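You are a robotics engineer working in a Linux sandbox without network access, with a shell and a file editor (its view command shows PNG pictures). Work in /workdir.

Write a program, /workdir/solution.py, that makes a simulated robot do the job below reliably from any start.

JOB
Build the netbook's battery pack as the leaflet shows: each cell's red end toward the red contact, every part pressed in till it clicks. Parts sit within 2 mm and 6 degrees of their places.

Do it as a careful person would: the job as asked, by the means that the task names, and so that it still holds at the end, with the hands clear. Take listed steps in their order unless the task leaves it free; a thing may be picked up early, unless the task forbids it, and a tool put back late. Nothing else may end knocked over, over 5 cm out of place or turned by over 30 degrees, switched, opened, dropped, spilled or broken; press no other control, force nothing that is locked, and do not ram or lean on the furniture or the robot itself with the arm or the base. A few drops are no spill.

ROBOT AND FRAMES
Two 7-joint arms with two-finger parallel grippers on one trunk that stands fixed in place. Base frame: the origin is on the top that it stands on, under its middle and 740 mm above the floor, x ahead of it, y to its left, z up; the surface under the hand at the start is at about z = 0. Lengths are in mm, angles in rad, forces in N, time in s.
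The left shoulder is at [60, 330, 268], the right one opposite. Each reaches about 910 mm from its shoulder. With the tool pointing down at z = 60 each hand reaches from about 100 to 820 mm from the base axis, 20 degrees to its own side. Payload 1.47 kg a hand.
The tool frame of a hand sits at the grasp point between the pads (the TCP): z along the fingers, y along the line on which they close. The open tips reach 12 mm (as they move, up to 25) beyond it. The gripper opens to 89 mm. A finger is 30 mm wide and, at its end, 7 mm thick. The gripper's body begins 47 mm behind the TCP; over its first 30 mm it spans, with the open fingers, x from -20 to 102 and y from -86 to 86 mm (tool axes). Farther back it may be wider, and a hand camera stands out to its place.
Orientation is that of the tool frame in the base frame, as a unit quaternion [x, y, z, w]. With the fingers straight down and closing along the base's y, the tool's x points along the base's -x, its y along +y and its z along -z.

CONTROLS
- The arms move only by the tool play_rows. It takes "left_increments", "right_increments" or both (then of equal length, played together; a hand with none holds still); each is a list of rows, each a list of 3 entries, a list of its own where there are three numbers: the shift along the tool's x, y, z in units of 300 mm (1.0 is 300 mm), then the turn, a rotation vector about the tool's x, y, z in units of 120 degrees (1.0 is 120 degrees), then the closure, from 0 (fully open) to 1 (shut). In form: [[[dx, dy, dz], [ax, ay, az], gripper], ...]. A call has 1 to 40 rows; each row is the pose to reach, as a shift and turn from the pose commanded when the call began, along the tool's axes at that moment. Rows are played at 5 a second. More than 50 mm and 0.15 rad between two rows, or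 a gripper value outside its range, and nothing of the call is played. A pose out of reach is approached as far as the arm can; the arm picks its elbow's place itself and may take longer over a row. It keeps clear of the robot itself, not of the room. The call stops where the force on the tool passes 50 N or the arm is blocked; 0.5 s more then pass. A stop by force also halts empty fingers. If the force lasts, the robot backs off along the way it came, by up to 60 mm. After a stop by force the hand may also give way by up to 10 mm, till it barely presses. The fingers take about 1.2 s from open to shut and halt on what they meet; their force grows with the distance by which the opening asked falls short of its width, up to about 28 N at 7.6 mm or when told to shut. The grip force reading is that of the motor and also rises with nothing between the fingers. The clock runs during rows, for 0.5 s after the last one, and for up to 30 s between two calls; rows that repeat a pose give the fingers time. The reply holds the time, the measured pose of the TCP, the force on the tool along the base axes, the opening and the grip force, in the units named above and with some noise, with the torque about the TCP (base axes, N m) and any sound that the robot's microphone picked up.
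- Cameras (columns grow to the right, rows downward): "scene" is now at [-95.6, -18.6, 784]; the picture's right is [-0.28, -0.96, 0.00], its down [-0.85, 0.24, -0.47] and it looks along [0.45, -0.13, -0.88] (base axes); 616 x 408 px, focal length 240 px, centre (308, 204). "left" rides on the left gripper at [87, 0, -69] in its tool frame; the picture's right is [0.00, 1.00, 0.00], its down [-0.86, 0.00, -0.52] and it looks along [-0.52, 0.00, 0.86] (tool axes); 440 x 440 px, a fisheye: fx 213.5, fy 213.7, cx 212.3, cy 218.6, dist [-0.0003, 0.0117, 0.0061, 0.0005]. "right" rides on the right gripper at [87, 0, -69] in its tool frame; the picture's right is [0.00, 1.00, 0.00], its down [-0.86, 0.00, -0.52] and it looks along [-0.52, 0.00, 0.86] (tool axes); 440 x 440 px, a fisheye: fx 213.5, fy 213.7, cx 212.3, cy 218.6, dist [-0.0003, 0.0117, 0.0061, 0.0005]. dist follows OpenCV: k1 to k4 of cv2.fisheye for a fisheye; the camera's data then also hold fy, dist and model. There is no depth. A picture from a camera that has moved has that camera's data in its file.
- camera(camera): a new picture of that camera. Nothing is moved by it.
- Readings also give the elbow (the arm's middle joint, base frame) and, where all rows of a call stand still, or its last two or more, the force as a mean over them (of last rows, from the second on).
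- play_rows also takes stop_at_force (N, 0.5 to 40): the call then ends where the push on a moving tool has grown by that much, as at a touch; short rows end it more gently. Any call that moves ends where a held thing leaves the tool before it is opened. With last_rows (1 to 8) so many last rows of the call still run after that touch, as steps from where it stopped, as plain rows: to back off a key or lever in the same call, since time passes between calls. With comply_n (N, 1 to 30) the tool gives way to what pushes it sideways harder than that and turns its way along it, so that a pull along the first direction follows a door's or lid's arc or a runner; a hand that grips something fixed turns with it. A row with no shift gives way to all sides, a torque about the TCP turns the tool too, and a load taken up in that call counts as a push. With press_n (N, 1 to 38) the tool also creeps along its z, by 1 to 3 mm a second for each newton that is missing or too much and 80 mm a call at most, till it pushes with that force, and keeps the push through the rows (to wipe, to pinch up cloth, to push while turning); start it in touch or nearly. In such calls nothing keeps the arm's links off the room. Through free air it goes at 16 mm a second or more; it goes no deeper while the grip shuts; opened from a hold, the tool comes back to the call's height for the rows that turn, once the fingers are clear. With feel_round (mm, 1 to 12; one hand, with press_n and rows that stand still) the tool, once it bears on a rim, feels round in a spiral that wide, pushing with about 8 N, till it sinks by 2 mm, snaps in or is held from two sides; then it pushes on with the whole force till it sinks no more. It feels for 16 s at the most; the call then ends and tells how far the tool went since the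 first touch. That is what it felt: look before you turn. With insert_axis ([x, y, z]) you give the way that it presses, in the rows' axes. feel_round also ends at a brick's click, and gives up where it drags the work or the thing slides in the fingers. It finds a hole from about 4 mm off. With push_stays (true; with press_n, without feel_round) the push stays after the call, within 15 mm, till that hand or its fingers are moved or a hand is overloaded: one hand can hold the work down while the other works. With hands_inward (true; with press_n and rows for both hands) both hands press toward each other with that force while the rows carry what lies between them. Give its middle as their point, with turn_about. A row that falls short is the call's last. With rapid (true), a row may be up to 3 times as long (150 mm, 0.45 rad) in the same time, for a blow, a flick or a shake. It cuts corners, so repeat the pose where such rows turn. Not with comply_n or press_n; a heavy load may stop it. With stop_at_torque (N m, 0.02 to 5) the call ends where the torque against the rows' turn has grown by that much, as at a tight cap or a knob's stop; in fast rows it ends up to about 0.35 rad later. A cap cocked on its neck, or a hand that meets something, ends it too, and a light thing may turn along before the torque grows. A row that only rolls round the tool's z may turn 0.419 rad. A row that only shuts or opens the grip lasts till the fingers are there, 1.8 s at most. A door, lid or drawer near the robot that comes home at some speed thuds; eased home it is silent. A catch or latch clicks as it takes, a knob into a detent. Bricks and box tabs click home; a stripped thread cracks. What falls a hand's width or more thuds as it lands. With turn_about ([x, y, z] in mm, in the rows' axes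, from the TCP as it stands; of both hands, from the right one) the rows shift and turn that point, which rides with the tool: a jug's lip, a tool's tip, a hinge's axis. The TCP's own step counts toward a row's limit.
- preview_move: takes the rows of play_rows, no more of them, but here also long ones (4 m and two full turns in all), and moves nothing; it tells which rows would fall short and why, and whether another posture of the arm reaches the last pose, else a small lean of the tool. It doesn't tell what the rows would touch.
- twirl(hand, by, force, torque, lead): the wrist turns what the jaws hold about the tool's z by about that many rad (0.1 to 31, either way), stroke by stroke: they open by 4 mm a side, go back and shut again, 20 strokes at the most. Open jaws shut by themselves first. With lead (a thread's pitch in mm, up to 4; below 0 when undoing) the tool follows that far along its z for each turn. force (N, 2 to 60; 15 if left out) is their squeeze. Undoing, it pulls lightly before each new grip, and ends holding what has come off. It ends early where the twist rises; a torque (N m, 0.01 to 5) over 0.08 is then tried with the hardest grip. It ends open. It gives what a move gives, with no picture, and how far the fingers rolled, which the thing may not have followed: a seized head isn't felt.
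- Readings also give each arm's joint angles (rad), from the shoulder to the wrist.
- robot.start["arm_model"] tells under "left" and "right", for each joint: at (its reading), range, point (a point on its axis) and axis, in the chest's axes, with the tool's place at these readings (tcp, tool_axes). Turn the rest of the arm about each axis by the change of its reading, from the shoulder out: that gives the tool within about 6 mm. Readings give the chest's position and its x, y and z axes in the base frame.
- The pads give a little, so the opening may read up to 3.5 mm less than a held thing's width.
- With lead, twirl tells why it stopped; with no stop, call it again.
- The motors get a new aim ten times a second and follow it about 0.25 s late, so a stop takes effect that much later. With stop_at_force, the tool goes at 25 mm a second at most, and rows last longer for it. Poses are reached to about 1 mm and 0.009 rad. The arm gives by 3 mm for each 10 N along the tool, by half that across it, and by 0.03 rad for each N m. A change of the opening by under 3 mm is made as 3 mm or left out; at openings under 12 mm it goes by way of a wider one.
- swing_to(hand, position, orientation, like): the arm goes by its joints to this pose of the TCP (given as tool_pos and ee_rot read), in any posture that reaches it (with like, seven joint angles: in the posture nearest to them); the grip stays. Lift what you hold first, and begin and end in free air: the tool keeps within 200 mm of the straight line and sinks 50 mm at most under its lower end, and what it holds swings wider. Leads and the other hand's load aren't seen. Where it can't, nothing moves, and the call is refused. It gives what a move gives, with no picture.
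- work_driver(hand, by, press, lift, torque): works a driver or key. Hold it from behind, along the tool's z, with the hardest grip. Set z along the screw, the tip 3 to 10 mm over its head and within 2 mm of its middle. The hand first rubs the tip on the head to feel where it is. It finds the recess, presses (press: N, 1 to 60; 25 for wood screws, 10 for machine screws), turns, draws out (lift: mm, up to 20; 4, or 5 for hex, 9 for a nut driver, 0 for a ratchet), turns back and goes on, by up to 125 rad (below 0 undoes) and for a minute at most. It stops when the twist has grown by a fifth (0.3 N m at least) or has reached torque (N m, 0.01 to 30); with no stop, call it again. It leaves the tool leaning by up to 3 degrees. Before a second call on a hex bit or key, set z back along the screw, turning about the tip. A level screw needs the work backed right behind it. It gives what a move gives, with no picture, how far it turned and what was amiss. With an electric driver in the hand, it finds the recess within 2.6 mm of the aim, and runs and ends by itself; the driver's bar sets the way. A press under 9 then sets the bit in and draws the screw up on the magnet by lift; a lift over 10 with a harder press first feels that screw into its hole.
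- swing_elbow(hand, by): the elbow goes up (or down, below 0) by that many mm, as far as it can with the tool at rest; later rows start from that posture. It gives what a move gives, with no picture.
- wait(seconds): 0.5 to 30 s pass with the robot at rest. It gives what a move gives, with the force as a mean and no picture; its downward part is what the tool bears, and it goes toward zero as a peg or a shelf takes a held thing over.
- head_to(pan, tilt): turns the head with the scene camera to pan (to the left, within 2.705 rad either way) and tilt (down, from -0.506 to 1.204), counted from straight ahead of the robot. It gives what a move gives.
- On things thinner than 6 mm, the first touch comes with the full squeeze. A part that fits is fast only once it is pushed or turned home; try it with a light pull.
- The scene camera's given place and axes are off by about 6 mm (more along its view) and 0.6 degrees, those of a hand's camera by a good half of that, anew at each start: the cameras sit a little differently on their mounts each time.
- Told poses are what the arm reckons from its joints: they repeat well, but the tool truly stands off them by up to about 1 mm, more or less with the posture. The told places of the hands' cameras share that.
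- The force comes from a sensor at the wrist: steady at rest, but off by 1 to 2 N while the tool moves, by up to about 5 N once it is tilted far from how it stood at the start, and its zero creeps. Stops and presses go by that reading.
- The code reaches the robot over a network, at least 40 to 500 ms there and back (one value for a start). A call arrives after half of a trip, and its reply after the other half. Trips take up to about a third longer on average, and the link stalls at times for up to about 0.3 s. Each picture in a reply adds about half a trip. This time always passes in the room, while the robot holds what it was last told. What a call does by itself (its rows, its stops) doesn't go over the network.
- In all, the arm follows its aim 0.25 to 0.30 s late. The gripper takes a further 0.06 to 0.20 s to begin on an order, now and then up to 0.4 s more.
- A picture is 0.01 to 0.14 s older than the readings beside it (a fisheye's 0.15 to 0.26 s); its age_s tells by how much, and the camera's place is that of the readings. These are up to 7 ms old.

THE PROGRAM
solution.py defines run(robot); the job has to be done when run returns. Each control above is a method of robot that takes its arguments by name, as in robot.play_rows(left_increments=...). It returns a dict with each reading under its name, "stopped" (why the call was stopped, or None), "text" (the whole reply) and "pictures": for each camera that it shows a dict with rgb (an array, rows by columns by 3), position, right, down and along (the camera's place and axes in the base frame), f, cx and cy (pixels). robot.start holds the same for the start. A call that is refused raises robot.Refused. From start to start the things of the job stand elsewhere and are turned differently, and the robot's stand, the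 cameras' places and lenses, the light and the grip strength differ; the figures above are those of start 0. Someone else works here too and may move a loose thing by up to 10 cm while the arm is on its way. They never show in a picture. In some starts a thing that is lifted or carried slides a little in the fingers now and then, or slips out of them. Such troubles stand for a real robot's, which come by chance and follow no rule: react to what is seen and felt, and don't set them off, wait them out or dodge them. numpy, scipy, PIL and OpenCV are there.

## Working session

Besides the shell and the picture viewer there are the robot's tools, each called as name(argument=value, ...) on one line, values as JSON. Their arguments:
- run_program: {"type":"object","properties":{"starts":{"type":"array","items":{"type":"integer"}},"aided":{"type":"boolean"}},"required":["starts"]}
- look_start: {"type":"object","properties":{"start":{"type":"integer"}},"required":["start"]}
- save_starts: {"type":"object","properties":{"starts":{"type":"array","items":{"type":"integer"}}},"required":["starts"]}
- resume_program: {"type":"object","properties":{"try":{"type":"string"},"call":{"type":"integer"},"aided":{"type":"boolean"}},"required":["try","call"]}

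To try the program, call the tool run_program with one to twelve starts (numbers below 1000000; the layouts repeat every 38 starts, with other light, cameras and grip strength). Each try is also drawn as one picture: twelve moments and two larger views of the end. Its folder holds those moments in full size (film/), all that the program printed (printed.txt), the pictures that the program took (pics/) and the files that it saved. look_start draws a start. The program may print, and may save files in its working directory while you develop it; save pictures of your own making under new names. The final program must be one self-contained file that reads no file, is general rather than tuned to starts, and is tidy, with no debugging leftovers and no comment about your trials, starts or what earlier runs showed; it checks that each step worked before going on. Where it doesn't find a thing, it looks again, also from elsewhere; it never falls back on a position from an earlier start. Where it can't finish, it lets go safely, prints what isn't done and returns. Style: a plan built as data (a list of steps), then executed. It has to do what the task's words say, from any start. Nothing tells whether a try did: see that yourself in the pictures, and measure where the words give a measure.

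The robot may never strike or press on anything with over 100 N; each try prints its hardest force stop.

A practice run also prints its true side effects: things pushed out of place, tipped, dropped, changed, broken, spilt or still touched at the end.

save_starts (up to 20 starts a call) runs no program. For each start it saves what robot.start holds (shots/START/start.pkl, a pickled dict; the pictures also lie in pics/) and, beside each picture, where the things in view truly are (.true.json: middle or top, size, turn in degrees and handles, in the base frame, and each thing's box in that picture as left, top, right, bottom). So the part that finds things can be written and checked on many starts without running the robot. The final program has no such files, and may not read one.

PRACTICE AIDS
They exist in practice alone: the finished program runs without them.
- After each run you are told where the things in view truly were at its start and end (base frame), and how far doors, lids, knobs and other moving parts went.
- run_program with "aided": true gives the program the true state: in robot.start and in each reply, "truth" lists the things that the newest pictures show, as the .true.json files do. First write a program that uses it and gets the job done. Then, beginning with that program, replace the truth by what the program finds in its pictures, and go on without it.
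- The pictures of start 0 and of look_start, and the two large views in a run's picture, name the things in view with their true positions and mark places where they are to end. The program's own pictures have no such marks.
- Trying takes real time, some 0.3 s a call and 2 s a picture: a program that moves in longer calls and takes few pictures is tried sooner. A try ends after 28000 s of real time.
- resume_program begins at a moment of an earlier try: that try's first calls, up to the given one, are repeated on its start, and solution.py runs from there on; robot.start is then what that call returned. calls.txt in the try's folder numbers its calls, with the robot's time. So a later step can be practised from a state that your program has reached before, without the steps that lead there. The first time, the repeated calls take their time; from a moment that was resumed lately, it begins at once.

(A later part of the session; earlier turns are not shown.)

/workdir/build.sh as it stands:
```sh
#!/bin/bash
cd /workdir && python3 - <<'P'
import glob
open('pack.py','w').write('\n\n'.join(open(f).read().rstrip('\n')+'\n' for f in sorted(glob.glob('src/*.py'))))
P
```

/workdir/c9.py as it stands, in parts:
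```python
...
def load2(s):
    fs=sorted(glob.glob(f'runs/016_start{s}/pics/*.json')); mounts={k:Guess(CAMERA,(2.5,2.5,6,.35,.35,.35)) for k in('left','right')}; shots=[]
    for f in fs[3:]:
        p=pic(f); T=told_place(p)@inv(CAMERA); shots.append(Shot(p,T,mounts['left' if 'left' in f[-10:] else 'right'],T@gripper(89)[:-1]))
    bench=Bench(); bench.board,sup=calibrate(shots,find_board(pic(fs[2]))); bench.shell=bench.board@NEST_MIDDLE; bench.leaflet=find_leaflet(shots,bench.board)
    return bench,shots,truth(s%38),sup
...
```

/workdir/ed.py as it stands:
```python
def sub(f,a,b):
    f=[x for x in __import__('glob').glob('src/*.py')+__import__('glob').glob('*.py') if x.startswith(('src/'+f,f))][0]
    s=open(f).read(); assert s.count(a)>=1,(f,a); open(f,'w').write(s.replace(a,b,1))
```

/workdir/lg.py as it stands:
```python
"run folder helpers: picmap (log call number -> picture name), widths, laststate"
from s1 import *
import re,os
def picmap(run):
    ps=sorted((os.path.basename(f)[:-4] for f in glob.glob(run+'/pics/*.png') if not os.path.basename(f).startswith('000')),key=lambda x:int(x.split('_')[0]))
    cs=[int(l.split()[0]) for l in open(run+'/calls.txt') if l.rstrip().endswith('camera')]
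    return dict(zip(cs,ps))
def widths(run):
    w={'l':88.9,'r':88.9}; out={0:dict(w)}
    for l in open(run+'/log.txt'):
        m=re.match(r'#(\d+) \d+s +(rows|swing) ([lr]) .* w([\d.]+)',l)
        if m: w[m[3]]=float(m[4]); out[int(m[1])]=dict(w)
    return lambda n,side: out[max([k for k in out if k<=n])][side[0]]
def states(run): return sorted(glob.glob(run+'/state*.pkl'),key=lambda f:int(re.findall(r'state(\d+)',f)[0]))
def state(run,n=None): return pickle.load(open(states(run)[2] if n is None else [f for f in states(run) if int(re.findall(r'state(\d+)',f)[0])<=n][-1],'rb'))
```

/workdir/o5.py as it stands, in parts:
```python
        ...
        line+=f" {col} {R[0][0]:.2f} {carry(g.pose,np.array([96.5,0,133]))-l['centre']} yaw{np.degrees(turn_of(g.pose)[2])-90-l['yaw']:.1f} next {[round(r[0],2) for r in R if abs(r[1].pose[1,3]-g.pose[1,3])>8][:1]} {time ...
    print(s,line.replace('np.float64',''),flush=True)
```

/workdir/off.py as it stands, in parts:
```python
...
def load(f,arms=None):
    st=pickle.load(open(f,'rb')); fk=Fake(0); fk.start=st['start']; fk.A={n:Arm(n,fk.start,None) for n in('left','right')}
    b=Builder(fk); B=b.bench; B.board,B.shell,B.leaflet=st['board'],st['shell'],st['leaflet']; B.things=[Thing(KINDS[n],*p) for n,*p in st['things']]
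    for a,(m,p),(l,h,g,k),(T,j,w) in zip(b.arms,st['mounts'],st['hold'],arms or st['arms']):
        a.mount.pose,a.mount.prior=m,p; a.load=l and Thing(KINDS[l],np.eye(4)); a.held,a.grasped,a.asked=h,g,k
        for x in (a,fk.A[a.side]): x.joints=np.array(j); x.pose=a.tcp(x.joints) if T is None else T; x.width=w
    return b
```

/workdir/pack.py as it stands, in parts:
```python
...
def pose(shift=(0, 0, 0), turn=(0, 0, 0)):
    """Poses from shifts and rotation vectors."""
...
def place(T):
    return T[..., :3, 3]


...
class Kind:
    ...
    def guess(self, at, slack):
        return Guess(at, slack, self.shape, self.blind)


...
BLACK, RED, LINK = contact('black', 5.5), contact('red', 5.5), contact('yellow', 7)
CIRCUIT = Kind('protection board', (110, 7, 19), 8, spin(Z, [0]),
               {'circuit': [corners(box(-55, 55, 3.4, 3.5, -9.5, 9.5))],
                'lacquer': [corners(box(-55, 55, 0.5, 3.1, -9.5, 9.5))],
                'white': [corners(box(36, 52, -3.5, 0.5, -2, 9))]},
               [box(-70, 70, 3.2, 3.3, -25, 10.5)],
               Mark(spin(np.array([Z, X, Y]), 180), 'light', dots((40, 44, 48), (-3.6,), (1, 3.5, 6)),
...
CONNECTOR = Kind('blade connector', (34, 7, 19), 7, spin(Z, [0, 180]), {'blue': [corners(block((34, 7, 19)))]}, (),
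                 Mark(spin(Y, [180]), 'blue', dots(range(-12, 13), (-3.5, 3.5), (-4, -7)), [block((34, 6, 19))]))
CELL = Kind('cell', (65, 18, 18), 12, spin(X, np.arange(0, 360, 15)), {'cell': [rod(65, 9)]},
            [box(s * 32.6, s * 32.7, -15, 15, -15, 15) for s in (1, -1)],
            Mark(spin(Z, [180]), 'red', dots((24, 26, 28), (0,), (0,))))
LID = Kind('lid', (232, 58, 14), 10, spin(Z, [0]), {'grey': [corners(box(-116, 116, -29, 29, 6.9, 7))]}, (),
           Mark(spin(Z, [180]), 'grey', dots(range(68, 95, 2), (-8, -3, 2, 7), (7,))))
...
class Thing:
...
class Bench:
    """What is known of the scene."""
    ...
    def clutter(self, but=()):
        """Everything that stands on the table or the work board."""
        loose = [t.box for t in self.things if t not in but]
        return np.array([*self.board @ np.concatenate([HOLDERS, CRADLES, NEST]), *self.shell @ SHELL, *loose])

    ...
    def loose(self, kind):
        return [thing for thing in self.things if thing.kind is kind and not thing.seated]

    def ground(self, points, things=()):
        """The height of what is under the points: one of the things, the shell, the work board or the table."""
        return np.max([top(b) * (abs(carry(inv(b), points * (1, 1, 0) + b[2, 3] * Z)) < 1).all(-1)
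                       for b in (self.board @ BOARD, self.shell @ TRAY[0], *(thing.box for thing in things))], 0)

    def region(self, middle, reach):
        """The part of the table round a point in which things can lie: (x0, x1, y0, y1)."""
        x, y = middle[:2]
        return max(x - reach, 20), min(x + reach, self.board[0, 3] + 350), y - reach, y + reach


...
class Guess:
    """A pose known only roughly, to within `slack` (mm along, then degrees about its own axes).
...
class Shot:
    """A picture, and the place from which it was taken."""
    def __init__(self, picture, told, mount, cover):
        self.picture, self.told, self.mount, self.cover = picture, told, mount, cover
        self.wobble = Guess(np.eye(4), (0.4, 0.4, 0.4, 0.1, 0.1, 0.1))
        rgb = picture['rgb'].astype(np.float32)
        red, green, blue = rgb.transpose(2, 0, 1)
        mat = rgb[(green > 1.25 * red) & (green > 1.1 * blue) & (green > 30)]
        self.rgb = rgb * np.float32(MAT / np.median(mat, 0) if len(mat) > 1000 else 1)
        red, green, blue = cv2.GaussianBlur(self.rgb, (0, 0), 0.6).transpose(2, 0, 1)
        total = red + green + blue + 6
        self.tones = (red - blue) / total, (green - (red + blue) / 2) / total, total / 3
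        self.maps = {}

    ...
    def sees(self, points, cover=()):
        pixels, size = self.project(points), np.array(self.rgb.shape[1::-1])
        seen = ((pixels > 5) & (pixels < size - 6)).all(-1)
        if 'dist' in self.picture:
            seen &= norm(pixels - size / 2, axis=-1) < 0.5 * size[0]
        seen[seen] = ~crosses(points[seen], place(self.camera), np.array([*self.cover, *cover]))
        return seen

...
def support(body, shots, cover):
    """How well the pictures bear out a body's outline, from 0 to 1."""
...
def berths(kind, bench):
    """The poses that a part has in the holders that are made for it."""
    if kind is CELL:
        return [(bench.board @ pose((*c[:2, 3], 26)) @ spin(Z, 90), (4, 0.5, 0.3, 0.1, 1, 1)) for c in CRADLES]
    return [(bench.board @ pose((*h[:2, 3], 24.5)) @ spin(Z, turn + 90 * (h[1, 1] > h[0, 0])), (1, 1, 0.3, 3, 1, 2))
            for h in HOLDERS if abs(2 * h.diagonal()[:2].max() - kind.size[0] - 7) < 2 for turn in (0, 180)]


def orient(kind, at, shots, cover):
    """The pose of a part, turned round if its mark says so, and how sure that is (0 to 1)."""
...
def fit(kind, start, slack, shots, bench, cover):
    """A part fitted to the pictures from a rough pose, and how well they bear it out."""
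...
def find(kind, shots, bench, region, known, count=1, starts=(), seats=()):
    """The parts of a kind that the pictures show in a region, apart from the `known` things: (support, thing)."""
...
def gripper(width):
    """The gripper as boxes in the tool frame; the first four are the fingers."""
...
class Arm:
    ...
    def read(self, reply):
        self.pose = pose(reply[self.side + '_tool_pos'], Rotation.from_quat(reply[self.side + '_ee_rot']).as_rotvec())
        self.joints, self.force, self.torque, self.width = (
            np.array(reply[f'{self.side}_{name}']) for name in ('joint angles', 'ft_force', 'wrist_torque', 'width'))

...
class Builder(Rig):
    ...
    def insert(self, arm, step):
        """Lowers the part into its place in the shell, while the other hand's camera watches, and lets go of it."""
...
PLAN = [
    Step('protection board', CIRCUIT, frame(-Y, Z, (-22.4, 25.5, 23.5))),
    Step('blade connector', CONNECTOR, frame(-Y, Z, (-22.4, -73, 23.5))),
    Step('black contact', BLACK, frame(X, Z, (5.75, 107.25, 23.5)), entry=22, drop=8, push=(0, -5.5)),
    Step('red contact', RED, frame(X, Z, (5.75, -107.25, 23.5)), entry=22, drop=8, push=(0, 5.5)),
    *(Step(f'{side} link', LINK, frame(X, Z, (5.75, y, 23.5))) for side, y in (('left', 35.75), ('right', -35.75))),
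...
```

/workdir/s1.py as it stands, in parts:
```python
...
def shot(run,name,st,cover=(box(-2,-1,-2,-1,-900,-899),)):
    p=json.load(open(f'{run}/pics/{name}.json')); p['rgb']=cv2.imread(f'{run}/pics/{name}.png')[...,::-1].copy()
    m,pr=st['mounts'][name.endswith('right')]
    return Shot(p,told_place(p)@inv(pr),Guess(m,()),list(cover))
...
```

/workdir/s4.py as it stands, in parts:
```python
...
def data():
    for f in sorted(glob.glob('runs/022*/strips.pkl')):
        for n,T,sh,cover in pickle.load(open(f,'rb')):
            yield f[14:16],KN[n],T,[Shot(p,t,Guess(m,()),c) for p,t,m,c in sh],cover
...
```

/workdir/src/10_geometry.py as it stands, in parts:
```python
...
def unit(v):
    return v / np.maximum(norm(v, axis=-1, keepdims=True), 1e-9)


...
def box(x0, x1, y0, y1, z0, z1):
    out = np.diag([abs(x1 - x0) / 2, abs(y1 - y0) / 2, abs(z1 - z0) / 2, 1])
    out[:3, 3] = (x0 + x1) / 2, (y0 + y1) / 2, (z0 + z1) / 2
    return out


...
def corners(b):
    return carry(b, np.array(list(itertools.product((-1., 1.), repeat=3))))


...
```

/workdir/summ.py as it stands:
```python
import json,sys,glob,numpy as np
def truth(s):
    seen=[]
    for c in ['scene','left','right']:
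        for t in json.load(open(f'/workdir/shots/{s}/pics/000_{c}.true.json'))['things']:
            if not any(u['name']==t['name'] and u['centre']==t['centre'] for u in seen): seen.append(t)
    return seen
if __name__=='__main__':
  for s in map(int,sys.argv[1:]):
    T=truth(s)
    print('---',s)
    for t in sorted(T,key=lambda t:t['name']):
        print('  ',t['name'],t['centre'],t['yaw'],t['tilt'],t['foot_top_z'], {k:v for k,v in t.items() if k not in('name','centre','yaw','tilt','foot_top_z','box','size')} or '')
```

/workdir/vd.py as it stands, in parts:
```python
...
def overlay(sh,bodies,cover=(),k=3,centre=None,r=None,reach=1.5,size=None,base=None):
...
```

```bash
cd /workdir && export OMP_NUM_THREADS=1 OPENBLAS_NUM_THREADS=1; cat > g5.py <<'E'
"offline locate on run-026 records with the new find: run:call:kind"
from lg import *
import sys,time
KINDS={k.name:k for k in (LID,CELL,CONNECTOR,LINK,RED,BLACK,CIRCUIT)}
for a in sys.argv[1:]:
    run,n,k=a.split(':'); run='runs/026_start'+run; n=int(n); kind=[v for x,v in KINDS.items() if x.startswith(k)][0]
    pm=picmap(run); st=state(run,n); W=widths(run)
    cs=[c for c in pm if c<=n][-2:]; S=[shot(run,pm[c],st) for c in cs]
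    for s,c in zip(S,cs): s.cover=s.told@gripper(W(c,pm[c].split('_')[1]))[:-1]
    B=Bench(); B.board,B.shell,B.leaflet=st['board'],st['shell'],st['leaflet']; B.things=[Thing(KINDS[a],p,s) for a,p,s in st['things']]
    th=min(B.loose(kind),key=lambda t:sum(norm(place(t.pose-s.camera)) for s in S)); t0=time.time()
    seats=[B.shell@s.seat for s in PLAN[st['step']:] if s.kind is kind and norm(place(B.shell@s.seat-th.pose))<70]
    f=find(kind,S,B,B.region(place(th.pose),120),[t for t in B.things if t is not th],starts=[th.pose],seats=seats)
    print(a,[(round(sc,2),place(t.pose),t.pose[:3,0],t.pose[:3,2],round(orient(kind,t.pose,S,B.clutter([th]))[1],2)) for sc,t in f],f'{time.time()-t0:.1f}s')
E
(python3 g5.py 106:261:red 88:732:cell 77:54:prot 94:54:prot 89:54:prot 78:54:prot 94:119:prot | sed 's/np.float64//g; s/array//g; s/np.float32//g') & python3 c9.py 0 1 48 50 51 16 2>&1 | cut -c1-200; wait; cat > /tmp/p.py <<'E'
import sys; sys.path.insert(0,'/workdir')
from vd import *
D=pickle.load(open('/workdir/runs/027_start94/data.pkl','rb'))
for at,s in D:
    s=Shot(s.picture,s.told,s.mount,s.cover)
    for f in (np.eye(4),*CIRCUIT.mark.flips):
        o,sure=orient(CIRCUIT,at@f,[s],()); print((inv(at)@o).diagonal()[:3].round(),round(float(sure),2),end=' ; ')
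    print()
E
python3 /tmp/p.py
```

```text
0 0.68 68s  | batt 85 | lith 87 83 82 77 75 70 | blad 43 | link 73 61 | red  70 | blac 41 | prot 52
1 0.68 66s  | batt 84 | lith 86 86 82 81 81 77 | blad 55 | link 57 53 | red  65 | blac 26/297 | prot 22
48 0.71 51s  | batt 88 | lith 86 85 81 81 79 79 | blad 54 | link 59 33 | red  65 | blac 76 | prot 67
50 0.67 54s  | batt 85 | lith 82 81 78 77 77/167 72 | blad 51 | link 58 31/5 | red  61 | blac 69 | prot 75
51 0.63 62s  | batt 86 | lith 88 83 82 82 80 74 | blad 45 | link 53 36 | red  52 | blac 74 | prot 21
16 0.69 54s  | batt 89 | lith 83 81 79 79 75 73 | blad 48 | link 55 39 | red  69 | blac 78 | prot 77
[-1.  1. -1.] 0.93 ; [-1.  1. -1.] 0.93 ; [-1.  1. -1.] 0.93 ; [-1.  1. -1.] 0.93 ; 
[-1. -1.  1.] 0.0 ; [-1. -1.  1.] 0.0 ; [ 1. -1. -1.] 0.0 ; [ 1. -1. -1.] 0.0 ; 
[-1. -1.  1.] 0.0 ; [-1. -1.  1.] 0.0 ; [ 1. -1. -1.] 0.0 ; [ 1. -1. -1.] 0.0 ; 
[-1. -1.  1.] 0.0 ; [-1. -1.  1.] 0.0 ; [ 1. -1. -1.] 0.0 ; [ 1. -1. -1.] 0.0 ; Traceback (most recent call last):
  File "/workdir/g5.py", line 11, in <module>
    th=min(B.loose(kind),key=lambda t:sum(norm(place(t.pose-s.camera)) for s in S)); t0=time.time()
ValueError: min() iterable argument is empty
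```

```bash
cd /workdir && export OMP_NUM_THREADS=1 OPENBLAS_NUM_THREADS=1; mkdir -p /tmp/old && python3 - <<'P'
import glob
open('/tmp/old/pack.py','w').write('\n\n'.join(open(f).read().rstrip('\n')+'\n' for f in sorted(glob.glob('src_v026/*.py'))))
P
cp vd.py c9.py summ.py /tmp/old/; (python3 /tmp/old/c9.py 1 50 51 | cut -c1-200) & sed -i 's/th=min(B.loose(kind),key=lambda t:sum(norm(place(t.pose-s.camera)) for s in S)); t0/th=min(B.loose(kind) or [Thing(kind,B.board@pose((0,0,20)))],key=lambda t:sum(norm(place(t.pose-s.camera)) for s in S)); t0/' g5.py; python3 g5.py 88:732:cell 77:54:prot 94:54:prot 89:54:prot 78:54:prot 94:119:prot | sed 's/np.float64//g; s/array//g; s/np.float32//g'; wait; ls runs/026_start106/state* | tr '\n' ' '; sed -n 255,275p runs/026_start106/log.txt | cut -c1-150
```

```text
88:732:cell [((0.44), ([275.05, -94.74,  25.05]), ([-0.  , -1.  , -0.01]), ([-0.  , -0.01,  1.  ]), (0.66))] 1.3s
77:54:prot [((0.25), ([407.77, -22.57,  21.56]), ([-0.02,  1.  ,  0.  ]), ([-0., -0.,  1.]), (0.0))] 0.8s
94:54:prot [] 0.1s
89:54:prot [] 0.5s
78:54:prot [] 0.5s
94:119:prot [((0.27), ([311.18, -19.61,  26.47]), ([-0.01,  1.  ,  0.07]), ([ 0.08, -0.07,  0.99]), (0.56))] 3.3s
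1 0.68 36s  | batt 84 | lith 86 86 82 81 81 77 | blad 55 | link 57 53 | red  65 | blac 55 | prot 30
50 0.67 33s  | batt 85 | lith 82 81 78 77 76/167 72 | blad 51 | link 58 31/16 | red  61 | blac 69 | prot 75
51 0.63 34s  | batt 86 | lith 88 83 82 82 80 74 | blad 45 | link 53 33 | red  52 | blac 74 | prot 28
runs/026_start106/state0.pkl runs/026_start106/state104.pkl runs/026_start106/state118.pkl runs/026_start106/state148.pkl runs/026_start106/state167.pkl runs/026_start106/state171.pkl runs/026_start106/state190.pkl runs/026_start106/state207.pkl runs/026_start106/state231.pkl runs/026_start106/state252.pkl runs/026_start106/state253.pkl runs/026_start106/state261.pkl runs/026_start106/state289.pkl runs/026_start106/state316.pkl runs/026_start106/state343.pkl runs/026_start106/state370.pkl runs/026_start106/state397.pkl runs/026_start106/state424.pkl runs/026_start106/state451.pkl runs/026_start106/state478.pkl runs/026_start106/state505.pkl runs/026_start106/state532.pkl runs/026_start106/state559.pkl runs/026_start106/state586.pkl runs/026_start106/state613.pkl runs/026_start106/state63.pkl runs/026_start106/state640.pkl runs/026_start106/state667.pkl runs/026_start106/state694.pkl runs/026_start106/state88.pkl #250 405s    rows l n3 d[-0.3, 0.1, 14.1] a[-0.2, 0.0, -0.3] feel 4 -> [338.8, 319.2, 37.2] F[0.3, 0.3, -0.1] w51.2 
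#251 407s    rows l n1 d[0.0, 0.0, 0.0] a[-0.0, -0.0, 0.0] feel None -> [338.9, 319.3, 37.3] F[0.1, 0.3, 0.4] w40.4 
#252 409s    rows l n6 d[0.1, 0.5, -45.0] a[-0.0, -0.0, 0.0] feel None -> [339.2, 319.5, 82.0] F[0.3, 0.4, -0.2] w40.4 
#252 409s ===== red contact cpu 133
#252 409s hand_over left 
#252 409s present left 
#253 412s    swing l [313.0, -225.0, 91.0] q[1.2, 0.5, 0.0, 2.0, -1.5, 0.5, -1.1] dq0.78 w7.6 stopped (left hand): the held thing left the tool; the c
#253 412s SETBACK present the red contact slipped out of the left hand
#253 412s SETBACK hand_over the red contact slipped out of the left hand
#253 412s back_off 
#253 412s ===== red contact cpu 133
#253 412s locate right 
#254 415s    swing l [330.0, 330.0, 428.0] q[-0.0, -0.6, 0.0, 2.0, -0.0, 1.8, -0.0] dq0.00 w0.0 
#255 417s    swing r [440.0, -22.0, 86.0] q[0.7, 0.3, 0.0, 2.1, -0.0, 0.7, 0.2] dq0.01 w50.4 
#258 420s    swing r [440.0, -22.0, 154.0] q[0.7, 0.2, 0.0, 2.1, 0.0, 0.9, 0.2] dq0.01 w50.4 
#259 424s    swing r [451.0, -16.0, 86.0] q[0.7, 0.3, 0.0, 2.1, -0.0, 0.7, 2.2] dq0.03 w50.4 
#261 425s   find red contact none
#261 425s SETBACK locate the red contact is no longer where it was
#261 425s back_off 
#261 425s ===== red contact cpu 136
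#261 425s take_stock 
```

```bash
cd /workdir && export OMP_NUM_THREADS=1 OPENBLAS_NUM_THREADS=1; cat > g5.py <<'E'
"offline locate on run-026 records with the new find: run:call:kind:x,y,z"
from lg import *
import sys,time
KINDS={k.name:k for k in (LID,CELL,CONNECTOR,LINK,RED,BLACK,CIRCUIT)}
ims=[]
for a in sys.argv[1:]:
    run,n,k,xyz=a.split(':'); run='runs/026_start'+run; n=int(n); kind=[v for x,v in KINDS.items() if x.startswith(k)][0]; xyz=np.array(eval(xyz))
    pm=picmap(run); st=state(run,max(n,70)); W=widths(run)
    cs=[c for c in pm if c<=n][-2:]; S=[shot(run,pm[c],st) for c in cs]
    for s,c in zip(S,cs): s.cover=s.told@gripper(W(c,pm[c].split('_')[1]))[:-1]
    B=Bench(); B.board,B.shell,B.leaflet=st['board'],st['shell'],st['leaflet']; B.things=[Thing(KINDS[a],p,s) for a,p,s in st['things'] if not (KINDS[a] is kind and norm(place(p)-xyz)<30)]
    t0=time.time(); seats=[B.shell@s.seat for s in PLAN[st['step']:] if s.kind is kind and norm(place(B.shell@s.seat)-xyz)<70]
    f=find(kind,S,B,B.region(xyz,120),B.things,seats=seats)
    print(a,[(round(sc,2),place(t.pose),t.pose[:3,0],t.pose[:3,2],round(orient(kind,t.pose,S,B.clutter())[1],2)) for sc,t in f],f'{time.time()-t0:.1f}s')
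    ims+=[overlay(s,[kind.guess(t.pose,()) for _,t in f],B.clutter(),centre=place(f[0][1].pose) if f else xyz,r=100,size=400) for s in S]
ims+=[0*ims[0]]*(-len(ims)%4)
cv2.imwrite('/tmp/a.png',np.vstack([np.hstack(ims[i:i+4]) for i in range(0,len(ims),4)])[...,::-1])
E
grep -h "find protection" runs/026_start{89,78}/log.txt | cut -c1-170 | head -4
python3 g5.py 77:54:prot:325,250,25 94:54:prot:300,225,15 106:261:red:400,-30,30 94:119:prot:307,-21,24 | sed 's/np.float64//g; s/array//g; s/np.float32//g'
```

```text
#49 95s   find protection board 0.38 [324.0, 99.8, 24.2] x[0.01, -1.0, 0.01] z[0.0, 0.01, 1.0] err[-1.0, -0.2, -0.8] true yaw-90.0 tilt0 12s
#55 133s   find protection board 0.43 [324.3, 100.2, 24.3] x[0.01, -1.0, 0.02] z[-0.06, 0.02, 1.0] err[-0.7, 0.2, -0.7] true yaw-90.0 tilt0 2s
#49 82s   find protection board 0.64 [440.3, 203.1, 16.0] x[-1.0, -0.08, 0.01] z[-0.08, 1.0, -0.0] err[0.3, 0.1, 1.0] true yaw5.0 tilt90 10s
#55 120s   find protection board 0.69 [440.3, 202.9, 15.8] x[1.0, 0.08, -0.0] z[0.08, -1.0, -0.0] err[0.3, -0.1, 0.8] true yaw5.0 tilt90 1s
77:54:prot:325,250,25 [((0.3), ([323.96, 249.78,  24.44]), ([0., 1., 0.]), ([ 0.04,  0.  , -1.  ]), (0.0))] 4.0s
94:54:prot:300,225,15 [((0.74), ([299.88, 225.35,  15.45]), ([0.22, 0.98, 0.  ]), ([ 0.98, -0.22,  0.02]), (0.0))] 1.0s
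106:261:red:400,-30,30 [((0.64), ([446.59, -37.2 ,  30.08]), ([-0.9 ,  0.44,  0.  ]), ([0.44, 0.9 , 0.  ]), 0.0)] 0.5s
94:119:prot:307,-21,24 [((0.27), ([311.18, -19.61,  26.47]), ([-0.01,  1.  ,  0.07]), ([ 0.08, -0.07,  0.99]), (0.56))] 3.1s
```

View /tmp/a.png

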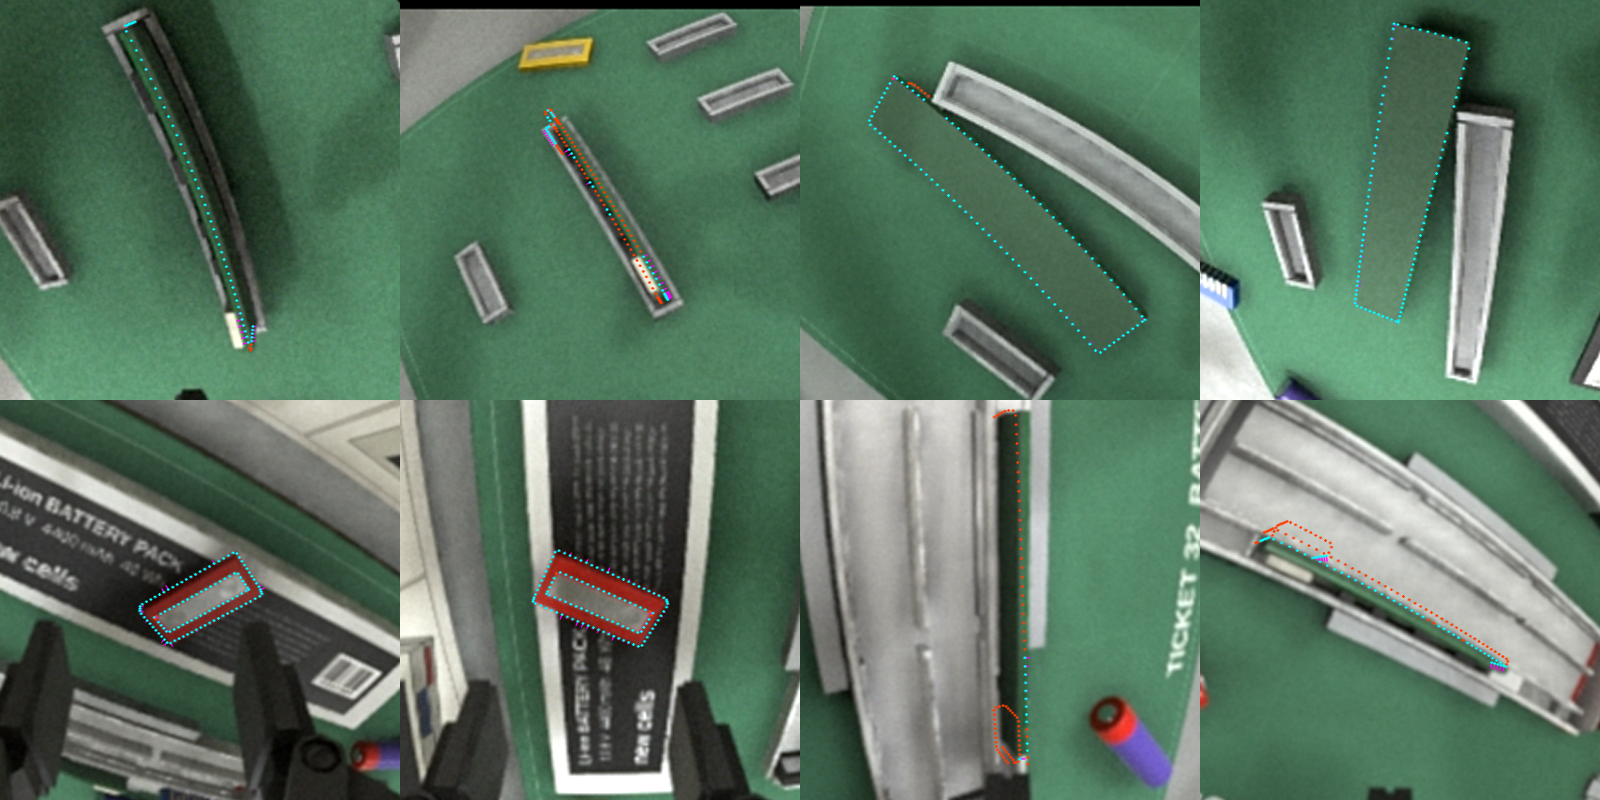

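```bash
cd /workdir && export OMP_NUM_THREADS=1 OPENBLAS_NUM_THREADS=1; cat > /tmp/e.py <<'E'
import sys; sys.path.insert(0,'/workdir')
from ed import sub
sub('30','''    return ways[np.argmax(shares)], np.ptp(np.sort(shares)[-2:])''','''    sure = np.ptp(np.sort(shares)[-2:])
    return ways[np.argmax(shares)] if sure else at, sure''')
sub('30','''sorted(seen, key=lambda s: -s[0]):
        if len(spots)''','''sorted(seen, key=lambda s: -s[0] / (1 + (ground(s[1]) > bench.ground(s[1])))):
        if len(spots)''')
sub('30','''    spots = []
''','''    spots = []      # the clearest ones; those on top of other things count for less
''')
E
python3 /tmp/e.py && ./build.sh; (python3 g5.py 77:54:prot:325,250,25 89:55:prot:325,100,25 106:261:red:400,-30,30 | sed 's/np.float64//g; s/array//g; s/np.float32//g';  python3 c9.py 1 51 18 25 28 | cut -c1-200) &  python3 c9.py 70 33 73 0 48 16| cut -c1-200; wait
```

```text
77:54:prot:325,250,25 [((0.3), ([323.96, 249.78,  24.44]), ([0., 1., 0.]), ([ 0.04,  0.  , -1.  ]), (0.0))] 3.9s
89:55:prot:325,100,25 [((0.36), ([325.18, 100.56,  24.3 ]), ([ 0.01, -1.  ,  0.01]), ([-0.06,  0.01,  1.  ]), (0.56))] 2.9s
106:261:red:400,-30,30 [((0.64), ([446.59, -37.2 ,  30.08]), ([-0.9 ,  0.44,  0.  ]), ([0.44, 0.9 , 0.  ]), 0.0)] 0.6s
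1 0.68 82s  | batt 84 | lith 86 86 82 81 81 77 | blad 55 | link 57 53 | red  65 | blac 55 | prot 22
51 0.63 64s  | batt 86 | lith 88 83 82 82 80 74 | blad 45 | link 53 36 | red  52 | blac 74 | prot 21
18 0.65 64s  | batt 84 | lith 83 82 81 78 75 74 | blad 46/9 | link 42 37 | red  69 | blac 60 | prot 59
25 0.69 63s  | batt 85 | lith 85 84 81 79 77 75 | blad 61 | link 63 39 | red  62 | blac 58 | prot 56
28 0.60 60s  | batt 84 | lith 84 77 77 76 76 71 | blad 53 | link 70 56 | red  61 | blac 51 | prot 22Traceback (most recent call last):
  File "/workdir/c9.py", line 19, in <module>
    f=find(kind,shots,bench,region,list(bench.things),n)
  File "/workdir/pack.py", line 576, in find
    found.append(fit(kind, start, slack, shots, bench, cover))
                 ~~~^^^^^^^^^^^^^^^^^^^^^^^^^^^^^^^^^^^^^^^^^
  File "/workdir/pack.py", line 547, in fit
    gaps = np.array([clearance(thing.box[None], under, 5) for under in (*(bench.board @ ROOM[:2])[:, None], cover)])
                     ~~~~~~~~~^^^^^^^^^^^^^^^^^^^^^^^^^^^
  File "/workdir/pack.py", line 115, in clearance
    return np.minimum(gap.min((-1, -2)), enough)
                      ~~~~~~~^^^^^^^^^^
    return umr_minimum(a, axis, None, out, keepdims, initial, where)
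ValueError: zero-size array to reduction operation minimum which has no identity
```

```bash
cd /workdir && export OMP_NUM_THREADS=1 OPENBLAS_NUM_THREADS=1; sed -i 's/return np.minimum(gap.min((-1, -2)), enough)/return gap.min((-1, -2), initial=enough)/' src/10_geometry.py; ./build.sh; cat > /tmp/p.py <<'E'
import sys; sys.path.insert(0,'/workdir')
from c9 import *
for s in map(int,sys.argv[1:]):
    bench,shots,TT,sup=load2(s); cover=bench.clutter(); o=''
    for k in (CIRCUIT,CONNECTOR,BLACK,LINK):
        o+=f' | {k.name[:4]} '+' '.join(f'{100*fit(k,a,sl,shots,bench,cover)[0]:.0f}' for a,sl in berths(k,bench))
    k=CIRCUIT
    for a,sl in berths(k,bench):
        sc,t=fit(k,a,sl,shots,bench,cover)
        if sc>.12:
            V=sorted([x for x in shots if unit(place(x.camera-a))[2]>.55 and x.sees(place(a)[None])[0]],key=lambda x:norm(place(x.camera-a)))[:4]
            o+=f"\n    z{t.pose[2,2]:.0f} "+' '.join(c+str([int(100*support(Guess(t.pose,(),{c:k.shape[c]},k.blind),[v],cover)) for v in V]) for c in k.shape)+' green'+str([int(100*support(Guess(t.pose,(),{'green':[corners(box(-55,55,.5,3.5,-9.5,9.5))]},()),[v],cover)) for v in V])
    print(s,o,flush=True)
E
python3 /tmp/p.py 1 51 28 0 48 16 & python3 /tmp/p.py 18 25 70 33 73 50; wait
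```

```text
18  | prot 5 5 | blad 0 0 | blac 14 14 10 10 12 12 12 12 | yell 12 12 37 37 10 10 9 9
1  | prot 22 21 | blad 0 0 | blac 16 16 11 11 12 12 12 12 | yell 22 22 8 8 11 11 10 10
    z1 circuit[12, 8, 0, 0] lacquer[0, 2, 36, 41] white[40, 31, 24, 18] green[25, 43, 4, 7]
    z1 circuit[12, 8, 0, 0] lacquer[0, 2, 36, 42] white[39, 31, 23, 17] green[25, 43, 4, 8]
25  | prot 2 2 | blad 0 0 | blac 16 16 12 12 13 13 13 13 | yell 15 15 39 39 11 11 8 8
51  | prot 21 21 | blad 0 0 | blac 17 17 14 14 12 12 12 12 | yell 12 12 10 10 9 9 7 7
    z1 circuit[14, 14, 0, 0] lacquer[0, 0, 32, 40] white[32, 33, 20, 10] green[19, 39, 4, 8]
    z1 circuit[15, 14, 0, 0] lacquer[0, 0, 31, 40] white[34, 32, 20, 10] green[20, 39, 5, 8]
70  | prot 4 4 | blad 0 0 | blac 46 46 14 14 9 9 10 10 | yell 9 9 10 10 8 8 8 8
28  | prot 22 22 | blad 0 0 | blac 17 17 15 15 13 13 12 12 | yell 15 15 10 10 11 11 8 8
    z-1 circuit[19, 7, 0, 0] lacquer[0, 4, 24, 33] white[0, 3, 0, 6] green[31, 37, 6, 6]
    z-1 circuit[19, 7, 0, 0] lacquer[0, 4, 24, 33] white[0, 4, 0, 6] green[32, 37, 6, 6]
33  | prot 3 4 | blad 0 0 | blac 21 21 14 14 9 9 10 10 | yell 16 16 10 10 7 7 6 6
0  | prot 3 3 | blad 0 0 | blac 41 41 14 14 11 11 12 12 | yell 7 7 11 11 9 9 8 8
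73  | prot 3 4 | blad 0 0 | blac 16 16 11 11 12 12 12 12 | yell 15 15 7 7 10 10 11 11
48  | prot 3 3 | blad 0 0 | blac 17 17 15 15 14 14 16 16 | yell 14 14 11 11 12 12 10 10
50  | prot 3 3 | blad 0 0 | blac 17 17 12 12 14 14 13 13 | yell 14 14 9 9 12 12 9 9
16  | prot 4 4 | blad 0 0 | blac 19 19 12 12 11 11 12 12 | yell 20 20 6 6 9 9 8 8
```

```bash
cd /workdir && export OMP_NUM_THREADS=1 OPENBLAS_NUM_THREADS=1; cat > /tmp/e.py <<'E'
import sys; sys.path.insert(0,'/workdir')
from ed import sub
sub('30','''    return ways[np.argmax(shares)] if sure else at, sure''','''    return ways[np.argmax(shares)] if sure > SURE * (kind is CIRCUIT) else at, sure''')
sub('30','''MAT = np.array''','''SURE = 0.25     # how clearly a mark has to show before it is relied on
MAT = np.array''')
sub('60',"cover)[1] < 0.25","cover)[1] < SURE")
sub('60',"if sure < 0.25:","if sure < SURE:")
sub('60',"and sure > 0.2:","and sure > SURE:")
sub('30','''    if max(slack[:3]) > 4:      # unless it is in a berth, it should rest on something and not be inside it
''','''    if max(slack[:3]) <= 4:     # it is in a berth, where the protection board shows little but its dark faces
        score *= 1.8 if kind is CIRCUIT else 1
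    else:                       # it should rest on something, and not be inside it
''')
E
python3 /tmp/e.py && ./build.sh; (python3 g5.py 77:54:prot:325,250,25 89:55:prot:325,100,25 | sed 's/np.float64//g; s/array//g; s/np.float32//g';  python3 c9.py 28 70 | cut -c1-200) &  python3 c9.py 33 73 | cut -c1-200; wait; cat solution.py
```

```text
77:54:prot:325,250,25 [((0.52), ([324.25, 249.68,  24.64]), ([-0.02,  1.  , -0.02]), ([ 0.03, -0.02, -1.  ]), (0.84))] 3.8s
89:55:prot:325,100,25 [((0.65), ([325.18, 100.56,  24.3 ]), ([ 0.01, -1.  ,  0.01]), ([-0.06,  0.01,  1.  ]), (0.56))] 1.1s
33 0.61 64s  | batt 85 | lith 77 76 75 74 71 69 | blad 51 | link 56 45 | red  66 | blac 55 | prot 60
73 0.69 63s  | batt 84 | lith 83 83 82 73 73 69 | blad 36 | link 63 43 | red  49 | blac 66 | prot 59
28 0.60 68s  | batt 84 | lith 84 77 77 76 76 71 | blad 53 | link 70 56 | red  61 | blac 51 | prot 40
70 0.60 63s  | batt 84 | lith 80 79 79 74 73 73 | blad 45 | link 66 52 | red  76 | blac 46 | prot 53
import sys; sys.path.insert(0,'/workdir')
import devrun
def run(robot):
    odd=int(robot.start['pictures']['scene']['rgb'].sum())%2
    devrun.main(robot,chaos={'*':0.1,'protection board':0.25} if odd else None,most=3)
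```

```bash
cd /workdir && export OMP_NUM_THREADS=1 OPENBLAS_NUM_THREADS=1; cat > /tmp/e.py <<'E'
import sys; sys.path.insert(0,'/workdir')
from ed import sub
sub('30','''    ways, shares = [at, *at @ mark.flips], []
''','''    shots = [shot for shot in shots if not kind.thin or abs(unit(place(shot.camera - at)) @ at[:3, 1]) > 0.3]
    ways, shares = [at, *at @ mark.flips], []
''')
E
python3 /tmp/e.py && ./build.sh; python3 g5.py 77:54:prot:325,250,25 89:55:prot:325,100,25 | sed 's/np.float64//g; s/array//g; s/np.float32//g'
```

```text
77:54:prot:325,250,25 [((0.52), ([324.25, 249.68,  24.64]), ([ 0.02, -1.  ,  0.02]), ([-0.03,  0.02,  1.  ]), (0.0))] 3.7s
89:55:prot:325,100,25 [((0.65), ([325.18, 100.56,  24.3 ]), ([ 0.01, -1.  ,  0.01]), ([-0.06,  0.01,  1.  ]), (0.56))] 1.0s
```

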